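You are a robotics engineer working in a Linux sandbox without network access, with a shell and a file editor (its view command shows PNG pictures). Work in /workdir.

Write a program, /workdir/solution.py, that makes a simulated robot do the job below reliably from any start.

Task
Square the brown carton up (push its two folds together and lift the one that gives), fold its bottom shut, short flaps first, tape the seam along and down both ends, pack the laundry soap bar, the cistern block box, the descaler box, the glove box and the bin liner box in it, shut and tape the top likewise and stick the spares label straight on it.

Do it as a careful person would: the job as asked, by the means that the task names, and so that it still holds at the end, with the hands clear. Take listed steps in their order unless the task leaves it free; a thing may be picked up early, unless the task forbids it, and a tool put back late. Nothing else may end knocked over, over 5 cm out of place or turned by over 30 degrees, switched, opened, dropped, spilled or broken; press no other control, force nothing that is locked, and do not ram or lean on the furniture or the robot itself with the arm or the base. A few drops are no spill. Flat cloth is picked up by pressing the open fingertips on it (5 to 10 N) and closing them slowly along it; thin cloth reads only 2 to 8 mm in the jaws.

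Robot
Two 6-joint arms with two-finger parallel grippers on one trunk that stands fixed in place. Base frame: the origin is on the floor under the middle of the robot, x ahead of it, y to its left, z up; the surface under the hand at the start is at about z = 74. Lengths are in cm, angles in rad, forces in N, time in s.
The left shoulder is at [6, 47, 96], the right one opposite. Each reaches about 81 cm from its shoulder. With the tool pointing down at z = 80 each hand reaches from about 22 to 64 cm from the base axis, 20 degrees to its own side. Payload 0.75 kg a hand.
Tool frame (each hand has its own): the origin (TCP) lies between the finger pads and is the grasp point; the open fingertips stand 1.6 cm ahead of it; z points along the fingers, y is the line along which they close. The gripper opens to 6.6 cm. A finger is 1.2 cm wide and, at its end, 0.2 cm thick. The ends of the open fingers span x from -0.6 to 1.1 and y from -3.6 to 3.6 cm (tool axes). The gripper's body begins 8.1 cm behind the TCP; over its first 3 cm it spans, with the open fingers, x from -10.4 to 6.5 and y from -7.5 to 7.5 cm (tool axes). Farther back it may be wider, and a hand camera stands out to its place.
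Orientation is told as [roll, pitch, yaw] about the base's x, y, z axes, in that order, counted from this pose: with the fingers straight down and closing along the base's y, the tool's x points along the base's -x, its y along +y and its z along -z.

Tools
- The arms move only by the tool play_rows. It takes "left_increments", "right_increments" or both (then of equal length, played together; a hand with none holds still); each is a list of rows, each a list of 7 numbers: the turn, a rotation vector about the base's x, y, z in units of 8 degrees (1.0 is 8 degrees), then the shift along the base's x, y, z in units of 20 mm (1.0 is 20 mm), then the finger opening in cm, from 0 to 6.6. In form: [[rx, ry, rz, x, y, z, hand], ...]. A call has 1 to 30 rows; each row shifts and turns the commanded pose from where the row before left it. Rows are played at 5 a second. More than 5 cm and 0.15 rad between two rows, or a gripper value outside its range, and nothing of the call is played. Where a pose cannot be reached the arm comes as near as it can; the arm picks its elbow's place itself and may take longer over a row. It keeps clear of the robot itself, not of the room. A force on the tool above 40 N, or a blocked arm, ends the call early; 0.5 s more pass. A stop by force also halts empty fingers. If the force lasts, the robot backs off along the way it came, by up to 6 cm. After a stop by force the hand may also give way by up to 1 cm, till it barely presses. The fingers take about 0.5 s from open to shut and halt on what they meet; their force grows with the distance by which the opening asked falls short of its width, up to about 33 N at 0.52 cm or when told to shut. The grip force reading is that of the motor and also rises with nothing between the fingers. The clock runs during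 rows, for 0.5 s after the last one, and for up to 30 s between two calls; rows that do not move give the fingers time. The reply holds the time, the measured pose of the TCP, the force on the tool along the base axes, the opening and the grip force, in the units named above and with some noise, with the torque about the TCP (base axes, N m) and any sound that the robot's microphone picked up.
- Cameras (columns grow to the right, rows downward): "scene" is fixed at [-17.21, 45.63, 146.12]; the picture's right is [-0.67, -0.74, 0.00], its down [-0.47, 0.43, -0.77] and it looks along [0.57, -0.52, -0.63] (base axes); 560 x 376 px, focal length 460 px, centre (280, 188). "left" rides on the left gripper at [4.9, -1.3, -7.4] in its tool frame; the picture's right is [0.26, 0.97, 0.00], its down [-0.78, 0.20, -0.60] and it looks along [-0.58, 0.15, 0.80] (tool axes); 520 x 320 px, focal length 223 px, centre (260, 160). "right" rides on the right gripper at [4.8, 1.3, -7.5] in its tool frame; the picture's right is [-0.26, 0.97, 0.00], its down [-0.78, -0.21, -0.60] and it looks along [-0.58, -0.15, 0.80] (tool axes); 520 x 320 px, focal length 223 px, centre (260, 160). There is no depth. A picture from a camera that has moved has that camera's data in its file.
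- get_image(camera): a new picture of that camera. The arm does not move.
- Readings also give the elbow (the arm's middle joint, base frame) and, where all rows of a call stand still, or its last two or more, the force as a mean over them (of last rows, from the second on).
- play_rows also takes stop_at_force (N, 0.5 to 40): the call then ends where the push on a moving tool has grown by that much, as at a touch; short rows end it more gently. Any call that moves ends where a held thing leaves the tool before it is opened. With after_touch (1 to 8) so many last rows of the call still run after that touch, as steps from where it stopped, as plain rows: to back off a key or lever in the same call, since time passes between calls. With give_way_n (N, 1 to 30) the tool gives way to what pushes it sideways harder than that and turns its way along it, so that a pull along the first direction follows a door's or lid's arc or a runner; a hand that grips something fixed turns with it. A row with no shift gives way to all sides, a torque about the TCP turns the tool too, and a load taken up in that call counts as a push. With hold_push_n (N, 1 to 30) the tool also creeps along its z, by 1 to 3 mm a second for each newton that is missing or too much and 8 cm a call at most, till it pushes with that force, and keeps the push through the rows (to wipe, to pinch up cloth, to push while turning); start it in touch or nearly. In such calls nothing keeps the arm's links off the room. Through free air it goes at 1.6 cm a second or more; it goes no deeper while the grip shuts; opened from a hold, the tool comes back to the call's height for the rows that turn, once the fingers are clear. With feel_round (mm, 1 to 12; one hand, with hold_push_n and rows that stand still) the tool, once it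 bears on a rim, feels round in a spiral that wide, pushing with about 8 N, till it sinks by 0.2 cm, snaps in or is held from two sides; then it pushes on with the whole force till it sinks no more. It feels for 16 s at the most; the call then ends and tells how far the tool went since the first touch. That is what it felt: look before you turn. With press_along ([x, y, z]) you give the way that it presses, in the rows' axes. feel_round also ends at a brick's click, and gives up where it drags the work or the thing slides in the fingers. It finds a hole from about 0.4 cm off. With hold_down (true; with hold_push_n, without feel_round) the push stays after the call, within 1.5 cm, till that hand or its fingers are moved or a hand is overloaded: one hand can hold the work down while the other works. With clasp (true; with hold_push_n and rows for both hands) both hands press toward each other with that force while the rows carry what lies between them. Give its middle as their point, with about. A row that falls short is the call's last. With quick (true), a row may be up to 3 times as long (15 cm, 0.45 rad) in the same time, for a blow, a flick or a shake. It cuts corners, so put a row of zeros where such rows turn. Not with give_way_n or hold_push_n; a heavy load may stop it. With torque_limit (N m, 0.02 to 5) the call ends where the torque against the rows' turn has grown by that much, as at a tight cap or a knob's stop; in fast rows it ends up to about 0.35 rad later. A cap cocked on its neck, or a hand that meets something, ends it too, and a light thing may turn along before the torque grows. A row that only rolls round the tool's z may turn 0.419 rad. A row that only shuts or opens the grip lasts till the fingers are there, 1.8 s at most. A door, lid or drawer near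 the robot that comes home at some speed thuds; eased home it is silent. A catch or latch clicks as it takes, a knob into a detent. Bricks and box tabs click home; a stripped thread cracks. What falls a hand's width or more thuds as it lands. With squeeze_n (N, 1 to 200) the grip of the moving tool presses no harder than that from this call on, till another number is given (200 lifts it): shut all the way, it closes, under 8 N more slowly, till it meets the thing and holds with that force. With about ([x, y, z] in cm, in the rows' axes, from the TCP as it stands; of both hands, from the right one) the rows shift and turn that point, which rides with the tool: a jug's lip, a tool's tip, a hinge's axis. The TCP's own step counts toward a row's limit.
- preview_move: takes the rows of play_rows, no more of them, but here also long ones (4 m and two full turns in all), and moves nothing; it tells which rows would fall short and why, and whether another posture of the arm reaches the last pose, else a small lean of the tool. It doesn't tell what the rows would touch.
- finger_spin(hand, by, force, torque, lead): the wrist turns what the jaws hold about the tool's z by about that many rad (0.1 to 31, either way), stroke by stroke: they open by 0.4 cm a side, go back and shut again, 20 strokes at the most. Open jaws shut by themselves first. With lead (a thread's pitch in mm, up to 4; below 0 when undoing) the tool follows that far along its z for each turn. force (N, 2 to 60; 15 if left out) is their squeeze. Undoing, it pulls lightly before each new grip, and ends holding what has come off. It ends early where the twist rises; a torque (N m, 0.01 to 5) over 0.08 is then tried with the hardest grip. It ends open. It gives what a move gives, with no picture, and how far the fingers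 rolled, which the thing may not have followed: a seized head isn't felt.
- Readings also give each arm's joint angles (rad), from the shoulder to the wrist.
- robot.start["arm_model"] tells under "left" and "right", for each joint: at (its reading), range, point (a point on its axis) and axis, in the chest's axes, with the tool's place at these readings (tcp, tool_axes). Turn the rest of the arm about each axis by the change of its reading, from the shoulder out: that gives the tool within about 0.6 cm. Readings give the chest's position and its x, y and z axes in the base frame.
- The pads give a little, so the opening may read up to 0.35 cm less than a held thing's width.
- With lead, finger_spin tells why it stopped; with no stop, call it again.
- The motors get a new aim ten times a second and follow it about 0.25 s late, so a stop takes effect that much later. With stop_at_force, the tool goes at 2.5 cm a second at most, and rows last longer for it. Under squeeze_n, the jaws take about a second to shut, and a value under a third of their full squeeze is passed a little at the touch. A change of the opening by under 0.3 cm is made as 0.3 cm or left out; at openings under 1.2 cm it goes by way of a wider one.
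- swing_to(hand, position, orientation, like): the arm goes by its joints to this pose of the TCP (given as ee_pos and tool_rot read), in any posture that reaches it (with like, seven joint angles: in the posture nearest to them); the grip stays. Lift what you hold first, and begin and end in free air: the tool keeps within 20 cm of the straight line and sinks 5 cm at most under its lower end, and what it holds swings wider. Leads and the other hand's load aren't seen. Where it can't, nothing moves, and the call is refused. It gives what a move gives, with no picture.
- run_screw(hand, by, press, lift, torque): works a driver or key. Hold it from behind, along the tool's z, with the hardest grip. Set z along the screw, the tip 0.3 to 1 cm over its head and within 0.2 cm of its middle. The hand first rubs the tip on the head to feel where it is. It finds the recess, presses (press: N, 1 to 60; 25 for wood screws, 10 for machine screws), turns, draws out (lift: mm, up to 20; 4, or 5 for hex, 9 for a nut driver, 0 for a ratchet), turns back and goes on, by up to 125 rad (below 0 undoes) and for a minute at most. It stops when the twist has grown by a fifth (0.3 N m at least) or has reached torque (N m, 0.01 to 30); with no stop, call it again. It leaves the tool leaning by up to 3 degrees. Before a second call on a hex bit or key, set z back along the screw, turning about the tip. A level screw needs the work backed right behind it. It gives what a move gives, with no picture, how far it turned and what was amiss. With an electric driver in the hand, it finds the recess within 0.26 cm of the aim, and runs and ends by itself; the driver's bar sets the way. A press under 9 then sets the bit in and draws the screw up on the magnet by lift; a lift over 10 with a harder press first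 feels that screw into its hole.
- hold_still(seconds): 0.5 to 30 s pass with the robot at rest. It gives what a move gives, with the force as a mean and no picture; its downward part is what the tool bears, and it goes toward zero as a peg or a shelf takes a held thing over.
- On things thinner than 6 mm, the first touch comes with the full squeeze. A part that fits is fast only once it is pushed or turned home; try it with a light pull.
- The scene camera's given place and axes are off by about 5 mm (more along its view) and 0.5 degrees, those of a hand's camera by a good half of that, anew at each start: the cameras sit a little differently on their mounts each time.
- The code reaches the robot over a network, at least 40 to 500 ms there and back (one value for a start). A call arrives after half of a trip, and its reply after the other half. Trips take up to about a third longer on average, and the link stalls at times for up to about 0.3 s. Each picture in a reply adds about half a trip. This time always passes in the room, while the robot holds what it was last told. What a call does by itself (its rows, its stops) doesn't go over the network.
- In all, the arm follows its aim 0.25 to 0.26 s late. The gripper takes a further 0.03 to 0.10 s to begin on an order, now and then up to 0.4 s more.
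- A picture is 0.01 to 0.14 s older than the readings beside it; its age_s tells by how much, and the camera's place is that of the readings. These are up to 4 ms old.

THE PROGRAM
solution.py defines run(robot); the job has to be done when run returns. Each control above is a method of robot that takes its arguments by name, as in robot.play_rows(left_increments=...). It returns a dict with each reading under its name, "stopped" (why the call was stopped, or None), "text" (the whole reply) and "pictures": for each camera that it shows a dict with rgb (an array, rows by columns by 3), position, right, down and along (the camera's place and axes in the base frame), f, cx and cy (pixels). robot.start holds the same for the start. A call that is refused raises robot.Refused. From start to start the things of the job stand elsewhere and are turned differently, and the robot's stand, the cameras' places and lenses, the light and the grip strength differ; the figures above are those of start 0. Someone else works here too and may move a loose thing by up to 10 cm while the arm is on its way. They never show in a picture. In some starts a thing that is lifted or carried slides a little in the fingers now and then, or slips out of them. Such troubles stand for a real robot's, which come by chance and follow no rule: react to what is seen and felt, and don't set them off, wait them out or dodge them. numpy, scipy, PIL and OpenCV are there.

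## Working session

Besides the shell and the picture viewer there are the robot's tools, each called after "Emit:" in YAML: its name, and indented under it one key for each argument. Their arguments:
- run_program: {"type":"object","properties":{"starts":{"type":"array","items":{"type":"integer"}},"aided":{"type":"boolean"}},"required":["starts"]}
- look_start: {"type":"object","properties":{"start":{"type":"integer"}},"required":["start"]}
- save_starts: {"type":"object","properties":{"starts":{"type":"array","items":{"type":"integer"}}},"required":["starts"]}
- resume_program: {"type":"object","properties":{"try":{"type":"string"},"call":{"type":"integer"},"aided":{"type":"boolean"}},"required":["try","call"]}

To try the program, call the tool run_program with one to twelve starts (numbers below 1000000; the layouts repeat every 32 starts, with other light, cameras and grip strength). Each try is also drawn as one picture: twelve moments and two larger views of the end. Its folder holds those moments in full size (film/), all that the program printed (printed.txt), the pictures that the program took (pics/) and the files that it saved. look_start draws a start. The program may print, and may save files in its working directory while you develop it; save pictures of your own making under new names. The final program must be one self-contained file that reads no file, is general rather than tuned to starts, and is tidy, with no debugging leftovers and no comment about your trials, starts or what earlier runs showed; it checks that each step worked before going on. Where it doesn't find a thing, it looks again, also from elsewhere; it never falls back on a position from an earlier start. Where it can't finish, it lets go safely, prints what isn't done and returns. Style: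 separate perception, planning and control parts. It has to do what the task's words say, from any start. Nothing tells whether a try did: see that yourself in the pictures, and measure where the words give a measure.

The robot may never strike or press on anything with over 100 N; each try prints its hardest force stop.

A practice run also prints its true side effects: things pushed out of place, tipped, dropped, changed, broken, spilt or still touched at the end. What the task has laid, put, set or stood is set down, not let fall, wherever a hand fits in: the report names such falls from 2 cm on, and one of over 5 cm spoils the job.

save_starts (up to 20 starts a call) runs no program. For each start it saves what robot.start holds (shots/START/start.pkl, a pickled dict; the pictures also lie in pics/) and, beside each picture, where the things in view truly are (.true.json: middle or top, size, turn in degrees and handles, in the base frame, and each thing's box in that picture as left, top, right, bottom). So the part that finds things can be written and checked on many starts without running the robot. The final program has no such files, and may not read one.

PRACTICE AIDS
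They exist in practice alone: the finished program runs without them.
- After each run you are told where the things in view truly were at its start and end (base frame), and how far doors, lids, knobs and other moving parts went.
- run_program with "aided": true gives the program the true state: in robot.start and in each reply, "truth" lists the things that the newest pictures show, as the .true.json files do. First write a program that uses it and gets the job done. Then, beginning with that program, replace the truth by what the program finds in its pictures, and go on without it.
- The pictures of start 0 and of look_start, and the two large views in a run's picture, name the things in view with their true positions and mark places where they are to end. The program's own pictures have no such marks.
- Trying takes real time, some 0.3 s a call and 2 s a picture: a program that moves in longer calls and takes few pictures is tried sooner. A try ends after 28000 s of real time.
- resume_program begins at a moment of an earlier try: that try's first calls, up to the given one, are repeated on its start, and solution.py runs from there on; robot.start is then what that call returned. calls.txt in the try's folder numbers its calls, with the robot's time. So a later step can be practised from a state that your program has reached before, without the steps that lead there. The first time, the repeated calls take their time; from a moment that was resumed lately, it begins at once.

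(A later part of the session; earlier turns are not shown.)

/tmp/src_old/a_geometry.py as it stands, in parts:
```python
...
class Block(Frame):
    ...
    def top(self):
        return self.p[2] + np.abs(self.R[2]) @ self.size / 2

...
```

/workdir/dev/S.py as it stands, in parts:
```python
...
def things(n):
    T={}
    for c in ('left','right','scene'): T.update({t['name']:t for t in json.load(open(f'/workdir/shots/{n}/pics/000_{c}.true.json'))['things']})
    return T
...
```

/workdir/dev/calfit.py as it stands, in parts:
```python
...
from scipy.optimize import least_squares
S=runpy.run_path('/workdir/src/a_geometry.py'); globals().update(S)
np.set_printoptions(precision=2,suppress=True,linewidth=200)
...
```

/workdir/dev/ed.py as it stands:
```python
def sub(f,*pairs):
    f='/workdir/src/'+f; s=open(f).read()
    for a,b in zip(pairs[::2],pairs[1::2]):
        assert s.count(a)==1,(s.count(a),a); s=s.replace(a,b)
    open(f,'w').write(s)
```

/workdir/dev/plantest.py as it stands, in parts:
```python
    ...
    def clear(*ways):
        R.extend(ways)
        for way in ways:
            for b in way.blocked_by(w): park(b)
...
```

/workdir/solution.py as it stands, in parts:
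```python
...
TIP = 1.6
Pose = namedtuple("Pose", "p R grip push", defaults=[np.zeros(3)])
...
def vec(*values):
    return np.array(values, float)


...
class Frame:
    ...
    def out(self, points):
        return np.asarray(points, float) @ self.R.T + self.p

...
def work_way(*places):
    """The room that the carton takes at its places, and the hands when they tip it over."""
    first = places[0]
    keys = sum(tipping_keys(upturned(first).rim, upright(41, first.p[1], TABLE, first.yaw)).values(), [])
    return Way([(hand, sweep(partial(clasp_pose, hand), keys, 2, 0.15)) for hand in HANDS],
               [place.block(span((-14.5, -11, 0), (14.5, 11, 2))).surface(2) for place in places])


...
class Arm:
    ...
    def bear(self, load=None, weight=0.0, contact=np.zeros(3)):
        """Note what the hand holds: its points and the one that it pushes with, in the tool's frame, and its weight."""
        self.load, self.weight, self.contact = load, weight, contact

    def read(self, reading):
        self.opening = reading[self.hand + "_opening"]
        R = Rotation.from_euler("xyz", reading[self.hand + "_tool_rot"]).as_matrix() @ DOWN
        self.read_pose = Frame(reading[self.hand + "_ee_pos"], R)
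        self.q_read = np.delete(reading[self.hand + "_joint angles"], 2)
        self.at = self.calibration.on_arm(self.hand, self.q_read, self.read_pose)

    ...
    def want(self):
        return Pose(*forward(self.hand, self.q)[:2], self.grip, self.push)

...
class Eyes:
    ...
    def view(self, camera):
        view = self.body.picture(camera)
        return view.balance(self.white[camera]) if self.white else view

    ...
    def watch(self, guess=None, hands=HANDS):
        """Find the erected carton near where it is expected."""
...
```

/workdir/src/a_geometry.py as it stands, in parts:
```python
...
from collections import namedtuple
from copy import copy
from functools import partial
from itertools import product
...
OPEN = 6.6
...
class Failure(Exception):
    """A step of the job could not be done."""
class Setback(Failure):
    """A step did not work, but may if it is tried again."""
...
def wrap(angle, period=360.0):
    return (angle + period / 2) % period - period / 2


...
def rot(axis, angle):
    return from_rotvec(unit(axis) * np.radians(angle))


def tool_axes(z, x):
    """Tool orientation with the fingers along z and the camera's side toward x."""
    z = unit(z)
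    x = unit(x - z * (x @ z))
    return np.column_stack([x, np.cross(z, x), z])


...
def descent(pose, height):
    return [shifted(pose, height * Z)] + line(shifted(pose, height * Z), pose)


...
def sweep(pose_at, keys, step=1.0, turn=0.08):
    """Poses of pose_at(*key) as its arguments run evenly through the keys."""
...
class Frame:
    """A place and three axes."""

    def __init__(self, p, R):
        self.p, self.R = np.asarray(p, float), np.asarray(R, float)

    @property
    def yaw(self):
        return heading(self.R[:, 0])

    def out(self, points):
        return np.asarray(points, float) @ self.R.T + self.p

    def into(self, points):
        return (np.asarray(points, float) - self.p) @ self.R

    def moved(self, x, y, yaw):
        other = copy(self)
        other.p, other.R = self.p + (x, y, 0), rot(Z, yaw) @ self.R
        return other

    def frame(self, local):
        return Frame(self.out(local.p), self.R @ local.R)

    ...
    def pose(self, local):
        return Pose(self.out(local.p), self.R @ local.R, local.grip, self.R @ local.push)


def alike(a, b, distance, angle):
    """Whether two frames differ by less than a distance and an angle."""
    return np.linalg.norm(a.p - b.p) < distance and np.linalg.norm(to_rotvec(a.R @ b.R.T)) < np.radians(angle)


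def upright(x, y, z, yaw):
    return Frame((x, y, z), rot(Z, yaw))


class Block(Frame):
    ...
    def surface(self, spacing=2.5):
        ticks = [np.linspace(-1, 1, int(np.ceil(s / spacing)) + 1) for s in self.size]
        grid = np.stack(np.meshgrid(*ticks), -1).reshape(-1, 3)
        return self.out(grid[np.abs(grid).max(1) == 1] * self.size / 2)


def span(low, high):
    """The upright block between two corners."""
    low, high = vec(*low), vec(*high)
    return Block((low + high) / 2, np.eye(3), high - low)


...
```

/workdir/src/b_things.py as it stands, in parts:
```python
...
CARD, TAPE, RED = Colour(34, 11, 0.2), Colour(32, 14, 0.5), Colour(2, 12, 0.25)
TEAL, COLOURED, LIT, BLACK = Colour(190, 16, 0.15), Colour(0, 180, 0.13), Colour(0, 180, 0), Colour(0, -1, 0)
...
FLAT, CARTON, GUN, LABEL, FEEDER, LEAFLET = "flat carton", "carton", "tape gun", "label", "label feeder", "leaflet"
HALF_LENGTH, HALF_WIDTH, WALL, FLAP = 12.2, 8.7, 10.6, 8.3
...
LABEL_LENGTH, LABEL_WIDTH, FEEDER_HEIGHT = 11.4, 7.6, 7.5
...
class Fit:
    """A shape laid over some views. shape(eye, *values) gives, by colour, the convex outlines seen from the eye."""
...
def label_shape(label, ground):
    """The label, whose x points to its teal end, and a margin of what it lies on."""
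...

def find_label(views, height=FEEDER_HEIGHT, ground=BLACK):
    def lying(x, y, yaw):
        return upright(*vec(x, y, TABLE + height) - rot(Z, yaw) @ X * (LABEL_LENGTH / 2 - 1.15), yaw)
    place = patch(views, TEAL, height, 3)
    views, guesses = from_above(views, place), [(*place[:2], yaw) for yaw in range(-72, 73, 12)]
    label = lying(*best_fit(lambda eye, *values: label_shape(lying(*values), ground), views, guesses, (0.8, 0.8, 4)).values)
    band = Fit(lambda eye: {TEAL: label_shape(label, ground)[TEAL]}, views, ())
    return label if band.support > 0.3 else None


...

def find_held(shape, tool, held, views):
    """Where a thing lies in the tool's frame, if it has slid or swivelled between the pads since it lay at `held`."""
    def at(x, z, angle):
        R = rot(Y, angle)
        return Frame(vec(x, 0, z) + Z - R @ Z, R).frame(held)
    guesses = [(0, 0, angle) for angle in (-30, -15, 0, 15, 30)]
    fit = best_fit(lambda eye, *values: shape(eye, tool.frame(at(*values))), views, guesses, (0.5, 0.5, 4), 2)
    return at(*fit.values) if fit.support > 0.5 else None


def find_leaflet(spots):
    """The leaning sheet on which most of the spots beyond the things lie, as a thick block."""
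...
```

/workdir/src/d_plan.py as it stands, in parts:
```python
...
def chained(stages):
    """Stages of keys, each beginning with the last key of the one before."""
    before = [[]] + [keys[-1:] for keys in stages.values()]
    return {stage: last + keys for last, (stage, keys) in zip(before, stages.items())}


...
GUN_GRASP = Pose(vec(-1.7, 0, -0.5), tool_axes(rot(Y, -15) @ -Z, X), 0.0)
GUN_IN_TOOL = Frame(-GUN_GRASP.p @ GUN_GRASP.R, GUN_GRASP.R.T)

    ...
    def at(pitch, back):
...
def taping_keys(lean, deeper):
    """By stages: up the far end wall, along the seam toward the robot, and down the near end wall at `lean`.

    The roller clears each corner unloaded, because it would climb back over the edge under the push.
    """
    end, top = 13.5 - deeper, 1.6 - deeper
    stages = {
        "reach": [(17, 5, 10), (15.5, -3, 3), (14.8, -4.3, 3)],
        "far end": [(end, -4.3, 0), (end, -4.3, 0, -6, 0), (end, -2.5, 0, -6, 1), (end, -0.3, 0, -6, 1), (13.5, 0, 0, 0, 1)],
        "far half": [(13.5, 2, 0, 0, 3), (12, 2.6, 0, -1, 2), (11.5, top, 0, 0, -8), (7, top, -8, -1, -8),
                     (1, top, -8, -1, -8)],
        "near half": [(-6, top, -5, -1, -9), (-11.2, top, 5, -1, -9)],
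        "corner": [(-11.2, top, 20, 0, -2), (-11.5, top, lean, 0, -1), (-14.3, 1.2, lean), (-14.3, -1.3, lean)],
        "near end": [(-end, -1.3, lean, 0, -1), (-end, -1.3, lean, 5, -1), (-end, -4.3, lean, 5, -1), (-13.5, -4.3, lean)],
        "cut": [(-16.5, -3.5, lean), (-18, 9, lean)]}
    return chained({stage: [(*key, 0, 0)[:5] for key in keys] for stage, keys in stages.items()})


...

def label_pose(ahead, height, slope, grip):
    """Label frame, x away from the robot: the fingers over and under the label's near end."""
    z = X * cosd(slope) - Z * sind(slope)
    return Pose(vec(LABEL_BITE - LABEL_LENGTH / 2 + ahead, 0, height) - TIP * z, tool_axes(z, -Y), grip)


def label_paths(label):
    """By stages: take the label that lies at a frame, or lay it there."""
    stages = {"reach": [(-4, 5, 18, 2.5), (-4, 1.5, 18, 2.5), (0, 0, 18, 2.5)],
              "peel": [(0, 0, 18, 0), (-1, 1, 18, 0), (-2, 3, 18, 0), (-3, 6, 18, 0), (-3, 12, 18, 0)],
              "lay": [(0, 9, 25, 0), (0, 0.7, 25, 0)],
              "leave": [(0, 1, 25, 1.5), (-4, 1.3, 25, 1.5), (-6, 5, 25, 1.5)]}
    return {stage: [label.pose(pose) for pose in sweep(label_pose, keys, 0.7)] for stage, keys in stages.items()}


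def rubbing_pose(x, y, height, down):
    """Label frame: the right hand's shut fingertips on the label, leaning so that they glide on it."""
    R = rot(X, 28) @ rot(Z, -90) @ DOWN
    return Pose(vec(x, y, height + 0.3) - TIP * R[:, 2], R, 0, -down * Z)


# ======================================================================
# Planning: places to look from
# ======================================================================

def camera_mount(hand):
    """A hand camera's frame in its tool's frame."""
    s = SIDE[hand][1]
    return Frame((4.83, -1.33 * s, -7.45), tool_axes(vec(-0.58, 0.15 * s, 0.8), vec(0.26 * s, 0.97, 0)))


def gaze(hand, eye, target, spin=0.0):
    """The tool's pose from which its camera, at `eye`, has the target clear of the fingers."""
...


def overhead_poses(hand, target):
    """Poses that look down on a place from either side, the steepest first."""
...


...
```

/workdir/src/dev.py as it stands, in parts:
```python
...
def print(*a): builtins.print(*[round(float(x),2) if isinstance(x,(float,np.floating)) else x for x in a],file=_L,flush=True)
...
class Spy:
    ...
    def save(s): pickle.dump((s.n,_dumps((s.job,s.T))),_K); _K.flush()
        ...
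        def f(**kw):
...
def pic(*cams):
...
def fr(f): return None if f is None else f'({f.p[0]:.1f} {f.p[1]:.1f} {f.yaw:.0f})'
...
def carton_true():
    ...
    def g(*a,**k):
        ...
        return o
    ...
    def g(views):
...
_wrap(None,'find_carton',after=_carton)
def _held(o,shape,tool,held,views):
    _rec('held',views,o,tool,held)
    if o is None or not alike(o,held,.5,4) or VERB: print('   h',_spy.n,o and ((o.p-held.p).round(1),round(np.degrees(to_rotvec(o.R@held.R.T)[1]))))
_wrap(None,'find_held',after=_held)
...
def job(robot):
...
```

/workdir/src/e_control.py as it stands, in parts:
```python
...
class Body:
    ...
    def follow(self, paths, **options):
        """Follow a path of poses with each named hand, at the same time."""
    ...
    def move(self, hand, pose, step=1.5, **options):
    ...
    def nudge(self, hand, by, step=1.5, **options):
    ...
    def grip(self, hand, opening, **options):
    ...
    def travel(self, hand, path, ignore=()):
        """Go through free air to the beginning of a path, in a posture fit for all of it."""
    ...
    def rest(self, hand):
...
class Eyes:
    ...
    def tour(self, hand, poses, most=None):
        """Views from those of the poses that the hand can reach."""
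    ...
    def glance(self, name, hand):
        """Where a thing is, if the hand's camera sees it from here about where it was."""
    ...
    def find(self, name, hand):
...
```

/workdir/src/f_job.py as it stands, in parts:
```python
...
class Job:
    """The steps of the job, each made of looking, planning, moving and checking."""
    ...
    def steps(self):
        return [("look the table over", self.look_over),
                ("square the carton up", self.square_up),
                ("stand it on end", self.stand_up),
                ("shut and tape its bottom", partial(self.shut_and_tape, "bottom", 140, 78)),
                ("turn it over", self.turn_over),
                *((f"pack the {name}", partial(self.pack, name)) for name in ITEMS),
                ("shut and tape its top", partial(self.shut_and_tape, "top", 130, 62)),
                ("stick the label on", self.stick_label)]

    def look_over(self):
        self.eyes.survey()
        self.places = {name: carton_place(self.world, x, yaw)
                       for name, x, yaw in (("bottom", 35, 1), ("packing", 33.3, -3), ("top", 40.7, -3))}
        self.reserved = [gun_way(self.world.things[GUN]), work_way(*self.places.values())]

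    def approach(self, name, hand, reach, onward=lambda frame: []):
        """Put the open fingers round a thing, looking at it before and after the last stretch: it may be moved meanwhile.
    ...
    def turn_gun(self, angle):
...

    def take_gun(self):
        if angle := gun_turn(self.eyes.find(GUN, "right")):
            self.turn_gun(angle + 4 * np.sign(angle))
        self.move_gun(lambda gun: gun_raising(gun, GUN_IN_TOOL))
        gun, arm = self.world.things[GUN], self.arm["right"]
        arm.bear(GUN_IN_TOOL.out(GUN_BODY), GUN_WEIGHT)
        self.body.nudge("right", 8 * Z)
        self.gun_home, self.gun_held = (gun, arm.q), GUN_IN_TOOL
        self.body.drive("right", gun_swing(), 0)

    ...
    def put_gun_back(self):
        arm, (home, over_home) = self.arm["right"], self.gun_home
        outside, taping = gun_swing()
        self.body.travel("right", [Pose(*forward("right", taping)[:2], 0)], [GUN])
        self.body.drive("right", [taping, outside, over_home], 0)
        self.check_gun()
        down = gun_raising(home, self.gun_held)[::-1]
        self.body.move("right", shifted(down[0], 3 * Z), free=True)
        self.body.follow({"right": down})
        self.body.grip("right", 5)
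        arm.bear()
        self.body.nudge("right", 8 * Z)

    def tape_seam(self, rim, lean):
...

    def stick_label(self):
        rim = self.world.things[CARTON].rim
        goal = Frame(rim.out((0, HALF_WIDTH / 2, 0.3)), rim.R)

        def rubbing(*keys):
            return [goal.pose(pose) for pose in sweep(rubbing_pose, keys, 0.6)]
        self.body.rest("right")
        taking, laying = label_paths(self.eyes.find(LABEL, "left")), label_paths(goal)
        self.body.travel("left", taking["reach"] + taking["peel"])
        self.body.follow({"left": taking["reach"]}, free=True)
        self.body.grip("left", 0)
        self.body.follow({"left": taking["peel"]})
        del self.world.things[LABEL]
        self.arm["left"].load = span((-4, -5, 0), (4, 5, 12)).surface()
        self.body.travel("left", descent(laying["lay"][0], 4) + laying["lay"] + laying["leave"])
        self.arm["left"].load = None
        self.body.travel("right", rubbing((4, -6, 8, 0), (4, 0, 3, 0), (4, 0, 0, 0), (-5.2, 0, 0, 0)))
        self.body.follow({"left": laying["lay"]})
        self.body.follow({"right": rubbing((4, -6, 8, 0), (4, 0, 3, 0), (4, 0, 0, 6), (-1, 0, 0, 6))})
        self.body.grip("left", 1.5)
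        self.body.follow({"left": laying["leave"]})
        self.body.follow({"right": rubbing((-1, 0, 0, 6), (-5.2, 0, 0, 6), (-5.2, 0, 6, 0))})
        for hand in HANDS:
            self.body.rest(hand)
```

```bash
cd /workdir; PYTHONPATH=dev python3 - <<'E'
from ed import sub
sub('d_plan.py','(-end, -4.3, lean, 5, -1), (-13.5, -4.3, lean)]','(-end, -3.7, lean, 5, -1), (-13.5, -3.7, lean)]',
'''def label_pose(ahead, height, slope, grip):''','''def label_pose(ahead, height, slope, grip, down):''','tool_axes(z, -Y), grip)\n\n\ndef label_paths','tool_axes(z, -Y), grip, -down * Z)\n\n\ndef label_paths',
'''              "leave": [(0, 1, 25, 1.5), (-4, 1.3, 25, 1.5), (-6, 5, 25, 1.5)]}
    return {stage: [label.pose(pose) for pose in sweep(label_pose, keys, 0.7)] for stage, keys in stages.items()}''',
'''              "leave": [(0, 1, 25, 1.5), (-4, 1.3, 25, 1.5), (-4.5, 1.3, 32, 0)],
              "hold": [(-4.5, 0.3, 32, 0), (-4.5, 0.3, 32, 0, 9)]}
    return {stage: [label.pose(pose) for pose in sweep(label_pose, [(*key, 0)[:5] for key in keys], 0.7)]
            for stage, keys in stages.items()}''',
'''    return Pose(vec(x, y, height + 0.3) - TIP * R[:, 2], R, 0, -down * Z)
''','''    return Pose(vec(x, y, height + 0.3) - TIP * R[:, 2], R, 0, -down * Z)


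def rubbing_paths(label):
    """By stages: tack the label's far half while its near end is still held, then rub all of it down."""
    def rubbed(*spots):
        return [(x, y, 0, 5) for x, y in spots]
    stages = chained({
        "tack": [(4, -6, 8, 0), (4, 0, 3, 0), (4, 0, 0, 0), *rubbed((4, 0), (2, 0))],
        "rub": [*rubbed((-5.2, 0), (-5.2, 2.7), (5.2, 2.7), (5.2, -2.7), (-5.2, -2.7)), (-5.2, -2.7, 0, 0), (-4, -5, 6, 0)]})
    return {stage: [label.pose(pose) for pose in sweep(rubbing_pose, keys, 0.6)] for stage, keys in stages.items()}
''')
E
dev/b 099 590 <<'E'
def run(robot):
    self=job(robot); rim = self.world.things[CARTON].rim; B=self.body
    def s(): t=_spy.T['spares label']; print(_spy.n,t['n'],t['centre'],t['yaw'],t['tilt'],t['size'],t['foot_top_z'],carton_true(),self.arm['left'].opening,B.heard); B.heard=''
    goal = Frame(rim.out((0, HALF_WIDTH / 2, 0.3)), rim.R)
    B.rest("right")
    taking, laying, rubbing = label_paths(self.eyes.find(LABEL, "left")), label_paths(goal), rubbing_paths(goal)
    B.travel("left", taking["reach"] + taking["peel"]); print(fr(self.eyes.glance(LABEL,'left')))
    B.follow({"left": taking["reach"]}, free=True)
    B.grip("left", 0)
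    B.follow({"left": taking["peel"]}); pic('left'); s()
    del self.world.things[LABEL]
    self.arm["left"].load = span((-4, -5, 0), (4, 5, 12)).surface()
    B.travel("left", descent(laying["lay"][0], 4) + laying["lay"] + laying["leave"])
    self.arm["left"].load = None
    B.move('left',laying['lay'][0]); pic('scene'); s(); _spy.save()
    self.eyes.tour('right',[gaze('right',goal.out((2,-14,27)),goal.out((0,0,6)))])
    B.travel("right", sum(rubbing.values(),[]))
    B.follow({"left": laying["lay"]}); pic('left'); s()
    B.follow({"right": rubbing['tack']}); s()
    B.grip("left", 1.5)
    B.follow({"left": laying["leave"]+laying['hold']}); s()
    B.follow({"right": rubbing['rub']}); s()
    B.nudge('left',6*Z)
    B.rest('left'); self.eyes.tour('right',[gaze('right',goal.out((-2,-14,12)),goal.p)]); s()
E
```

```text
(no output)
```

Emit:
resume_program:
  try: "099_start10"
  call: 590
  aided: true

```text
start 10: the program ran to its end; ended at 1658 s after 36 calls; force stops 0; side effects: none; picture: runs/102_start10/film.png
truly, at the start (base frame, cm): brown carton middle [38.3, -12.6, 74.2], turned -81.0 degrees; laundry soap bar middle [36.8, 33.6, 75.7], turned 66.0 degrees; brown carton inside top [33.6, -13.3, 82.8], turned -81.0 degrees; cistern block box middle [28.8, 13.2, 75.5], turned -10.0 degrees; descaler box middle [25.2, 26.7, 75.8], turned -92.0 degrees; glove box middle [28.2, -46.0, 75.9], turned 1.0 degrees; bin liner box middle [47.2, -48.7, 76.0], turned 1.0 degrees; spares label middle [44.1, 13.5, 81.5], turned -108.0 degrees; brown carton back bottom flap middle [31.3, -30.8, 75.2], turned to 0.0 degrees (shut 90.0, open 0.0); brown carton back wall middle [40.9, -29.3, 75.2], turned to 178.0 degrees (shut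 90.0, open 0.0); brown carton front bottom flap middle [28.7, -14.0, 74.2], turned to 0.0 degrees (shut 90.0, open 0.0); brown carton left bottom flap middle [28.6, -10.5, 74.9], turned to 0.0 degrees (shut 90.0, open 0.0); brown carton left wall middle [37.7, -9.1, 74.9], turned to 2.0 degrees (shut 90.0, open 0.0); brown carton back top flap middle [50.4, -27.9, 75.2], turned to 0.0 degrees (shut 90.0, open 0.0); brown carton front top flap middle [47.8, -11.1, 74.2], turned to 0.0 degrees (shut 90.0, open 0.0); brown carton left top flap middle [46.9, -7.7, 74.9], turned to 0.0 degrees (shut 90.0, open 0.0)
truly, at the end (base frame, cm): brown carton middle [40.4, 2.3, 79.5], turned -4.0 degrees; spares label middle [39.9, -1.5, 85.0], turned -94.0 degrees; brown carton back top flap middle [40.2, -10.7, 84.8], turned to 90.0 degrees (shut 90.0, open 0.0); brown carton front top flap middle [40.1, -2.0, 84.8], turned to 90.2 degrees (shut 90.0, open 0.0); brown carton left top flap middle [32.3, -5.7, 84.4], turned to 89.9 degrees (shut 90.0, open 0.0); brown carton back wall middle [39.9, -15.0, 79.5], turned to 92.2 degrees (shut 90.0, open 0.0); brown carton left wall middle [28.0, -5.6, 79.5], turned to 87.8 degrees (shut 90.0, open 0.0); label feeder middle [46.5, 12.7, 77.7], turned -108.0 degrees; carton leaflet middle [72.2, -28.6, 87.3], turned -99.0 degrees
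truly, parts that move: brown carton back bottom flap turns from 90 (shut) to 0 (open) degrees: 0 at the start, 0 to 0 on the way, 0 at the end; brown carton back wall turns from 90 (shut) to 0 (open) degrees: 178 at the start, 92.2 to 178 on the way, 92.2 at the end; brown carton front bottom flap turns from 90 (shut) to 0 (open) degrees: 0 at the start, 0 to 0 on the way, 0 at the end; brown carton left bottom flap turns from 90 (shut) to 0 (open) degrees: 0 at the start, 0 to 0 on the way, 0 at the end; brown carton left wall turns from 90 (shut) to 0 (open) degrees: 2 at the start, 2 to 87.8 on the way, 87.8 at the end; brown carton back top flap turns from 90 (shut) to 0 (open) degrees: 0 at the start, 0 to 90.1 on the way, 90 at the end; brown carton front top flap turns from 90 (shut) to 0 (open) degrees: 0 at the start, 0 to 90.2 on the way, 90.2 at the end; brown carton left top flap turns from 90 (shut) to 0 (open) degrees: 0 at the start, 0 to 89.9 on the way, 89.9 at the end
```

```bash
cd /workdir; dev/l; dev/v 3 1 -6:
```

```text
/workdir/runs/102_start10 626 1658.0 s get_image
(44.1 13.4 -19)
604 604 [40.4, 14.7, 91.1] -108.0 33 [7.6, 11.4, 0.0] [88.3, 93.9] [40.1 -6.2 79.5] 0.0 snap
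607 607 [39.1, -1.2, 91.4] -94.0 40 [7.6, 11.4, 0.0] [88.0, 94.8] [40.1 -6.2 79.5] 0.0 
613 613 [40.0, -1.3, 85.8] -94.0 0 [7.6, 11.4, 0.0] [85.0, 86.6] [40.1 -6.2 79.5] 0.0 
614 614 [40.0, -1.4, 85.8] -93.0 0 [7.6, 11.4, 0.0] [85.0, 86.6] [40.1  -6.25 79.5 ] 0.0 
616 616 [39.8, -1.4, 85.0] -93.0 0 [7.6, 11.4, 0.0] [85.0, 85.1] [40.1  -6.25 79.5 ] 0.0 
619 619 [39.9, -1.5, 85.0] -94.0 0 [7.6, 11.4, 0.0] [85.0, 85.0] [40.15 -6.35 79.5 ] 0.0 
626 626 [39.9, -1.5, 85.0] -94.0 0 [7.6, 11.4, 0.0] [85.0, 85.0] [40.15 -6.35 79.5 ] 6.57 
/workdir/runs/102_start10 6
```

View /workdir/v/a.png

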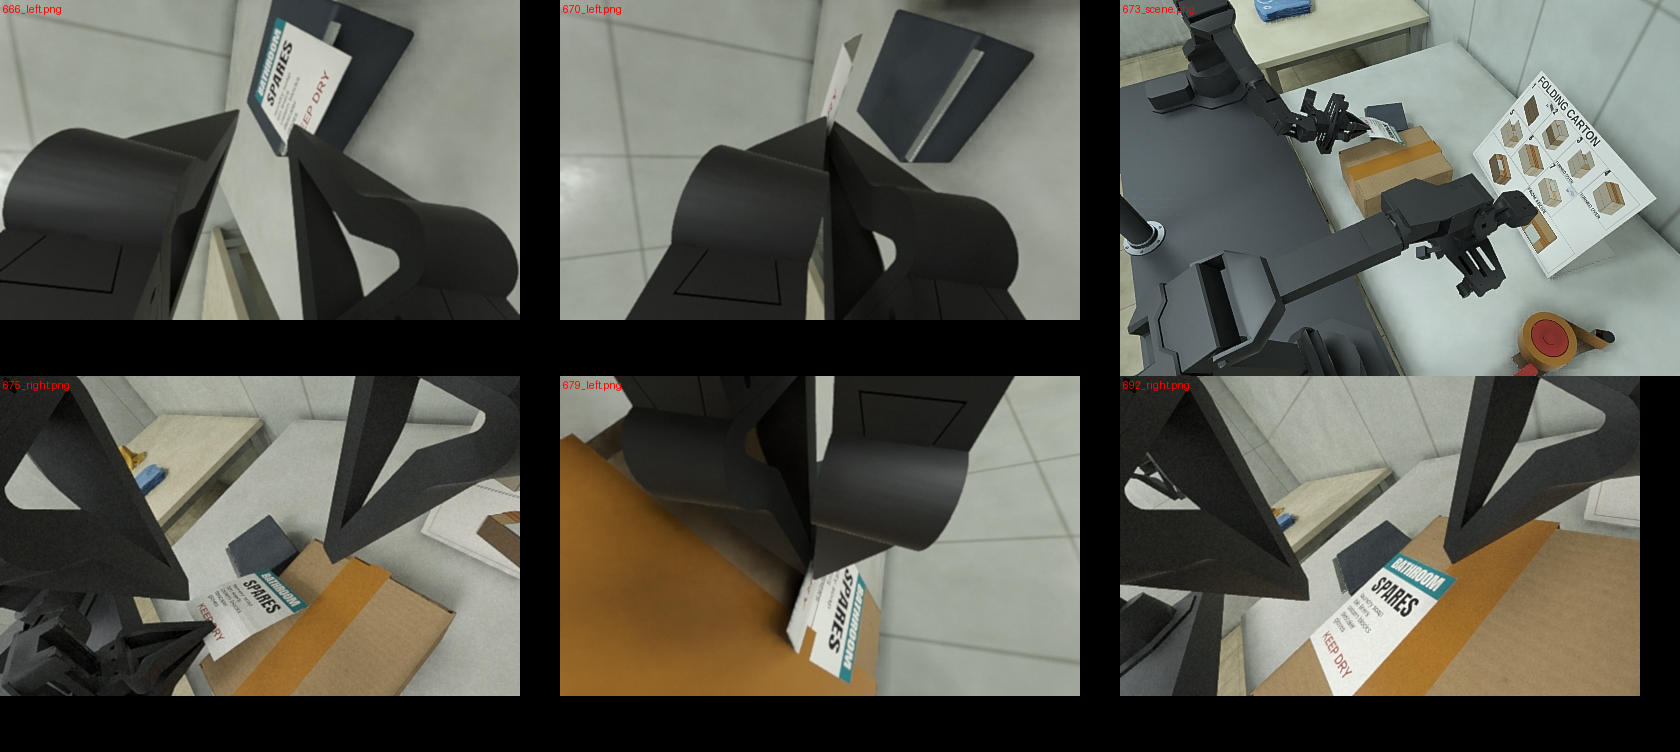

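```bash
cd /workdir; PYTHONPATH=dev python3 - <<'E'
from ed import sub
s=open('src/f_job.py').read()
a=s.index('    def stick_label')
s=s[:a]+'''    def stick_label(self):
        rim, arm = self.world.things[CARTON].rim, self.arm["left"]
        goal = Frame(rim.out((0, 3.9, 0.3)), rim.R)
        self.body.rest("right")
        self.eyes.find(LABEL, "left")
        label = self.approach(LABEL, "left", lambda at: label_paths(at)["reach"], lambda at: label_paths(at)["peel"])
        self.body.grip("left", 0)
        self.body.follow({"left": label_paths(label)["peel"]})
        laying, rubbing = label_paths(goal), rubbing_paths(goal)
        arm.bear(span((-4, -5, 0), (4, 5, 12)).surface())
        self.body.travel("left", descent(laying["lay"][0], 4) + laying["lay"] + laying["leave"], [LABEL])
        self.body.move("left", laying["lay"][0])
        views = self.eyes.tour("right", overhead_poses("right", goal.out((2, -6, 5))), 2) + [self.eyes.view("scene")]
        seen = find_held(band_shape, arm.at, LABEL_IN_TOOL, views, 0.3)
        if not seen:
            raise Setback("the label is not in the fingers")
        if not alike(seen, LABEL_IN_TOOL, 1.5, 6):
            laying = {stage: regripped(path, LABEL_IN_TOOL, seen) for stage, path in laying.items()}
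        arm.bear()
        del self.world.things[LABEL]
        self.body.travel("right", sum(rubbing.values(), []))
        self.body.follow({"left": laying["lay"]})
        self.body.follow({"right": rubbing["tack"]})
        self.body.grip("left", 1.5)
        self.body.follow({"left": laying["leave"] + label_paths(goal)["hold"]})
        self.body.follow({"right": rubbing["rub"]})
        self.body.nudge("left", 6 * Z)

    def inspect(self):
        rim = self.eyes.watch().rim
        self.body.rest("left")
        views = self.eyes.tour("right", overhead_poses("right", rim.p), 2)
        self.body.rest("right")
        label = find_label(views + [self.eyes.view("scene")], WALL + 0.45, CARD)
        if not label or not alike(label, rim, HALF_WIDTH - LABEL_WIDTH / 2 + 1, 8):
            raise Failure("the label does not lie straight on the carton")

    # Setbacks

    def attempt(self, step):
        for _ in range(3):
            try:
                return step()
            except Setback as setback:
                print(f"Trying again: {setback}.")
                self.let_go()
        step()

    def let_go(self):
        """Put down what the hands hold and take them clear."""
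        for hand, arm in self.arm.items():
            if hand == "right" and self.gun_held:
                self.put_gun_back()
            self.body.grip(hand, min(OPEN, arm.opening + 2), squeeze_n=200)
            arm.bear()
            self.body.nudge(hand, 5 * Z - 3 * arm.want.R[:, 2])
            self.body.rest(hand)


def run(robot):
    job = Job(robot)
    steps = job.steps()
    try:
        while steps:
            job.attempt(steps[0][1])
            steps.pop(0)
    except (Failure, robot.Refused) as failure:
        print(f"Given up: {failure}. Not done: {'; '.join(name for name, _ in steps)}.")
        with suppress(Failure, robot.Refused):
            job.let_go()
    else:
        print("The carton is packed, taped and labelled.")
'''
open('src/f_job.py','w').write(s)
sub('a_geometry.py','from copy import copy\n','from contextlib import suppress\nfrom copy import copy\n',
'''    def moved(self''','''    @property
    def inverse(self):
        return Frame(-self.p @ self.R, self.R.T)

    def moved(self''','''def upright(''','''def regripped(path, held, seen):
    """A path made for a thing at `held` in the tool's frame, changed for that thing lying at `seen`."""
    change = held.frame(seen.inverse)
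    return [pose._replace(p=pose.p + pose.R @ change.p, R=pose.R @ change.R) for pose in path]


def upright(''')
sub('f_job.py','''                ("stick the label on", self.stick_label)]''','''                ("leave the tape gun as it lay", self.turn_gun_back),
                ("stick the label on", self.stick_label),
                ("see that the label is straight", self.inspect)]''',
'''    def take_gun(self):''','''    def turn_gun_back(self):
        if abs(angle := wrap(self.places[GUN].yaw - self.eyes.find(GUN, "right").yaw)) > 10:
            self.turn_gun(angle)

    def take_gun(self):''','''work_way(*self.places.values())]
''','''work_way(*self.places.values())]
        self.places[GUN] = self.world.things[GUN]
''','''        arm.bear()
        self.body.nudge("right", 8 * Z)''','''        arm.bear()
        self.gun_held = None
        self.body.nudge("right", 8 * Z)''')
sub('b_things.py','''def find_label(''','''def band_shape(eye, label):
    return {TEAL: label_shape(label, BLACK)[TEAL]}


def find_label(''','''    band = Fit(lambda eye: {TEAL: label_shape(label, ground)[TEAL]}, views, ())
    return label if band.support > 0.3 else None''','''    return label if Fit(lambda eye: band_shape(eye, label), views, ()).support > 0.3 else None''',
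'def find_held(shape, tool, held, views):','def find_held(shape, tool, held, views, support=0.5):','''    return at(*fit.values) if fit.support > 0.5 else None


def find_leaflet''','''    return at(*fit.values) if fit.support > support else None


def find_leaflet''')
sub('d_plan.py','''def label_paths(''','''LABEL_IN_TOOL = Frame(*label_pose(0, 9, 25, 0, 0)[:2]).inverse.frame(Frame((-0.3, 0, 7), rot(Y, 48)))


def label_paths(''','GUN_IN_TOOL = Frame(-GUN_GRASP.p @ GUN_GRASP.R, GUN_GRASP.R.T)','GUN_IN_TOOL = Frame(*GUN_GRASP[:2]).inverse')
sub('dev.py','def _held(o,shape,tool,held,views):','def _held(o,shape,tool,held,views,*a):',"or VERB: print('   h'","or VERB or a: print('   h'")
E
cat > dev/all <<'E'
#!/bin/bash
# all [RUN CALL STEP]: the whole job with retries
cd /workdir; dev/b $1 $2 <<F
def run(robot):
    J=job(robot)
    for k,(n,s) in enumerate(J.steps()):
        if k>=${3:-0} and k<${4:-99}: _spy.save(); print(_spy.n,'STEP',k); J.attempt(s)
    print('DONE')
F
E
chmod +x dev/all
cat > dev/names.py <<'E'
import ast,builtins,sys,symtable
src=open(sys.argv[1]).read(); t=ast.parse(src); top=symtable.symtable(src,'s','exec'); G={s.get_name() for s in top.get_symbols() if s.is_assigned() or s.is_imported() or s.is_namespace()}|set(dir(builtins))|{'_spy'}
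used=set()
def walk(tb):
    for s in tb.get_symbols():
        if s.is_referenced(): used.add(s.get_name())
        if s.is_referenced() and s.is_global() and s.get_name() not in G: print('undefined',s.get_name(),'in',tb.get_name())
    for c in tb.get_children(): walk(c)
walk(top)
if len(sys.argv)>2:
    attrs={n.attr for n in ast.walk(t) if isinstance(n,ast.Attribute)}
    print('unused',[n for n in G-used-set(dir(builtins))],[f.name for c in ast.walk(t) if isinstance(c,ast.ClassDef) for f in c.body if isinstance(f,ast.FunctionDef) and f.name not in attrs and f.name[0]!='_'])
E
echo 'python3 dev/names.py solution.py' >> dev/b; dev/all 099 590 11
```

```text
(no output)
```

Emit:
resume_program:
  try: "099_start10"
  call: 590
  aided: true

```text
start 10: the program ran to its end; ended at 1548 s after 0 calls; force stops 0; side effects: none; picture: runs/103_start10/film.png
truly, at the start (base frame, cm): brown carton middle [38.3, -12.6, 74.2], turned -81.0 degrees; laundry soap bar middle [36.8, 33.6, 75.7], turned 66.0 degrees; brown carton inside top [33.6, -13.3, 82.8], turned -81.0 degrees; cistern block box middle [28.8, 13.2, 75.5], turned -10.0 degrees; descaler box middle [25.2, 26.7, 75.8], turned -92.0 degrees; glove box middle [28.2, -46.0, 75.9], turned 1.0 degrees; bin liner box middle [47.2, -48.7, 76.0], turned 1.0 degrees; spares label middle [44.1, 13.5, 81.5], turned -108.0 degrees; brown carton back bottom flap middle [31.3, -30.8, 75.2], turned to 0.0 degrees (shut 90.0, open 0.0); brown carton back wall middle [40.9, -29.3, 75.2], turned to 178.0 degrees (shut 90.0, open 0.0); brown carton front bottom flap middle [28.7, -14.0, 74.2], turned to 0.0 degrees (shut 90.0, open 0.0); brown carton left bottom flap middle [28.6, -10.5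, 74.9], turned to 0.0 degrees (shut 90.0, open 0.0); brown carton left wall middle [37.7, -9.1, 74.9], turned to 2.0 degrees (shut 90.0, open 0.0); brown carton back top flap middle [50.4, -27.9, 75.2], turned to 0.0 degrees (shut 90.0, open 0.0); brown carton front top flap middle [47.8, -11.1, 74.2], turned to 0.0 degrees (shut 90.0, open 0.0); brown carton left top flap middle [46.9, -7.7, 74.9], turned to 0.0 degrees (shut 90.0, open 0.0)
truly, at the end (base frame, cm): brown carton middle [40.3, 2.5, 79.5], turned -3.0 degrees; spares label middle [44.1, 13.5, 81.5], turned -108.0 degrees; brown carton front top flap middle [40.1, -1.8, 84.8], turned to 90.2 degrees (shut 90.0, open 0.0); brown carton back top flap middle [40.2, -10.5, 84.8], turned to 90.1 degrees (shut 90.0, open 0.0); brown carton back wall middle [39.9, -14.9, 79.5], turned to 92.2 degrees (shut 90.0, open 0.0); brown carton left top flap middle [32.3, -5.6, 84.4], turned to 89.9 degrees (shut 90.0, open 0.0); label feeder middle [46.5, 12.7, 77.7], turned -108.0 degrees; brown carton left wall middle [28.0, -5.5, 79.5], turned to 87.8 degrees (shut 90.0, open 0.0); red tape gun middle [45.0, -60.5, 76.9], turned 3.0 degrees
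truly, parts that move: brown carton back bottom flap turns from 90 (shut) to 0 (open) degrees: 0 at the start, 0 to 0 on the way, 0 at the end; brown carton back wall turns from 90 (shut) to 0 (open) degrees: 178 at the start, 92.2 to 178 on the way, 92.2 at the end; brown carton front bottom flap turns from 90 (shut) to 0 (open) degrees: 0 at the start, 0 to 0 on the way, 0 at the end; brown carton left bottom flap turns from 90 (shut) to 0 (open) degrees: 0 at the start, 0 to 0 on the way, 0 at the end; brown carton left wall turns from 90 (shut) to 0 (open) degrees: 2 at the start, 2 to 87.8 on the way, 87.8 at the end; brown carton back top flap turns from 90 (shut) to 0 (open) degrees: 0 at the start, 0 to 90.1 on the way, 90.1 at the end; brown carton front top flap turns from 90 (shut) to 0 (open) degrees: 0 at the start, 0 to 90.2 on the way, 90.2 at the end; brown carton left top flap turns from 90 (shut) to 0 (open) degrees: 0 at the start, 0 to 89.9 on the way, 89.9 at the end
```

```bash
cd /workdir; dev/l
```

```text
/workdir/runs/103_start10 590 1548.0 s get_image
590 STEP 11
EXC KeyError('tape gun') [('run', 2203), ('attempt', 2067), ('turn_gun_back', 1953)]
```

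```bash
cd /workdir; dev/all; cat > dev/s <<'E'
#!/usr/bin/env python3
"""s RUN [n] : notable lines and the tail of each start's log"""
import sys,glob,re
n=int(sys.argv[2]) if len(sys.argv)>2 else 3
for d in sorted(glob.glob(f'/workdir/runs/{sys.argv[1]}*'),key=lambda d:int(d.split('start')[1])):
    L=open(d+'/log.txt').read().split('\n')[:-1]; print('==',d.split('/')[-1],' '.join(open(d+'/calls.txt').readlines()[-1].split()[:2])); step=''
    for i,l in enumerate(L):
        if 'STEP' in l: step=l.replace(' STEP ','/S')
        big=(m:=re.search(r' e\[(.*?)\]',l)) and max(abs(float(x)) for x in m[1].split())>1.0
        if l.startswith(('  !','Try','EXC','   g','   f','   h','   none')) or 'none' in l or big or (i>=len(L)-n and L[-1]!='DONE') or l=='DONE':
            l=re.sub(r'the force on the tool |; the commanded pose.*?(?=["\')]+[\].)])| \(the readings are from after the stop\)|np.float64|array|\(.g., \d+\), |\(.run., \d+\), |\(.attempt., \d+\), ','',l).replace('bb90 fb90 lb90 rb90','B')
            print(step,l.strip()[:230]); step=''
E
chmod +x dev/s
```

```text
(no output)
```

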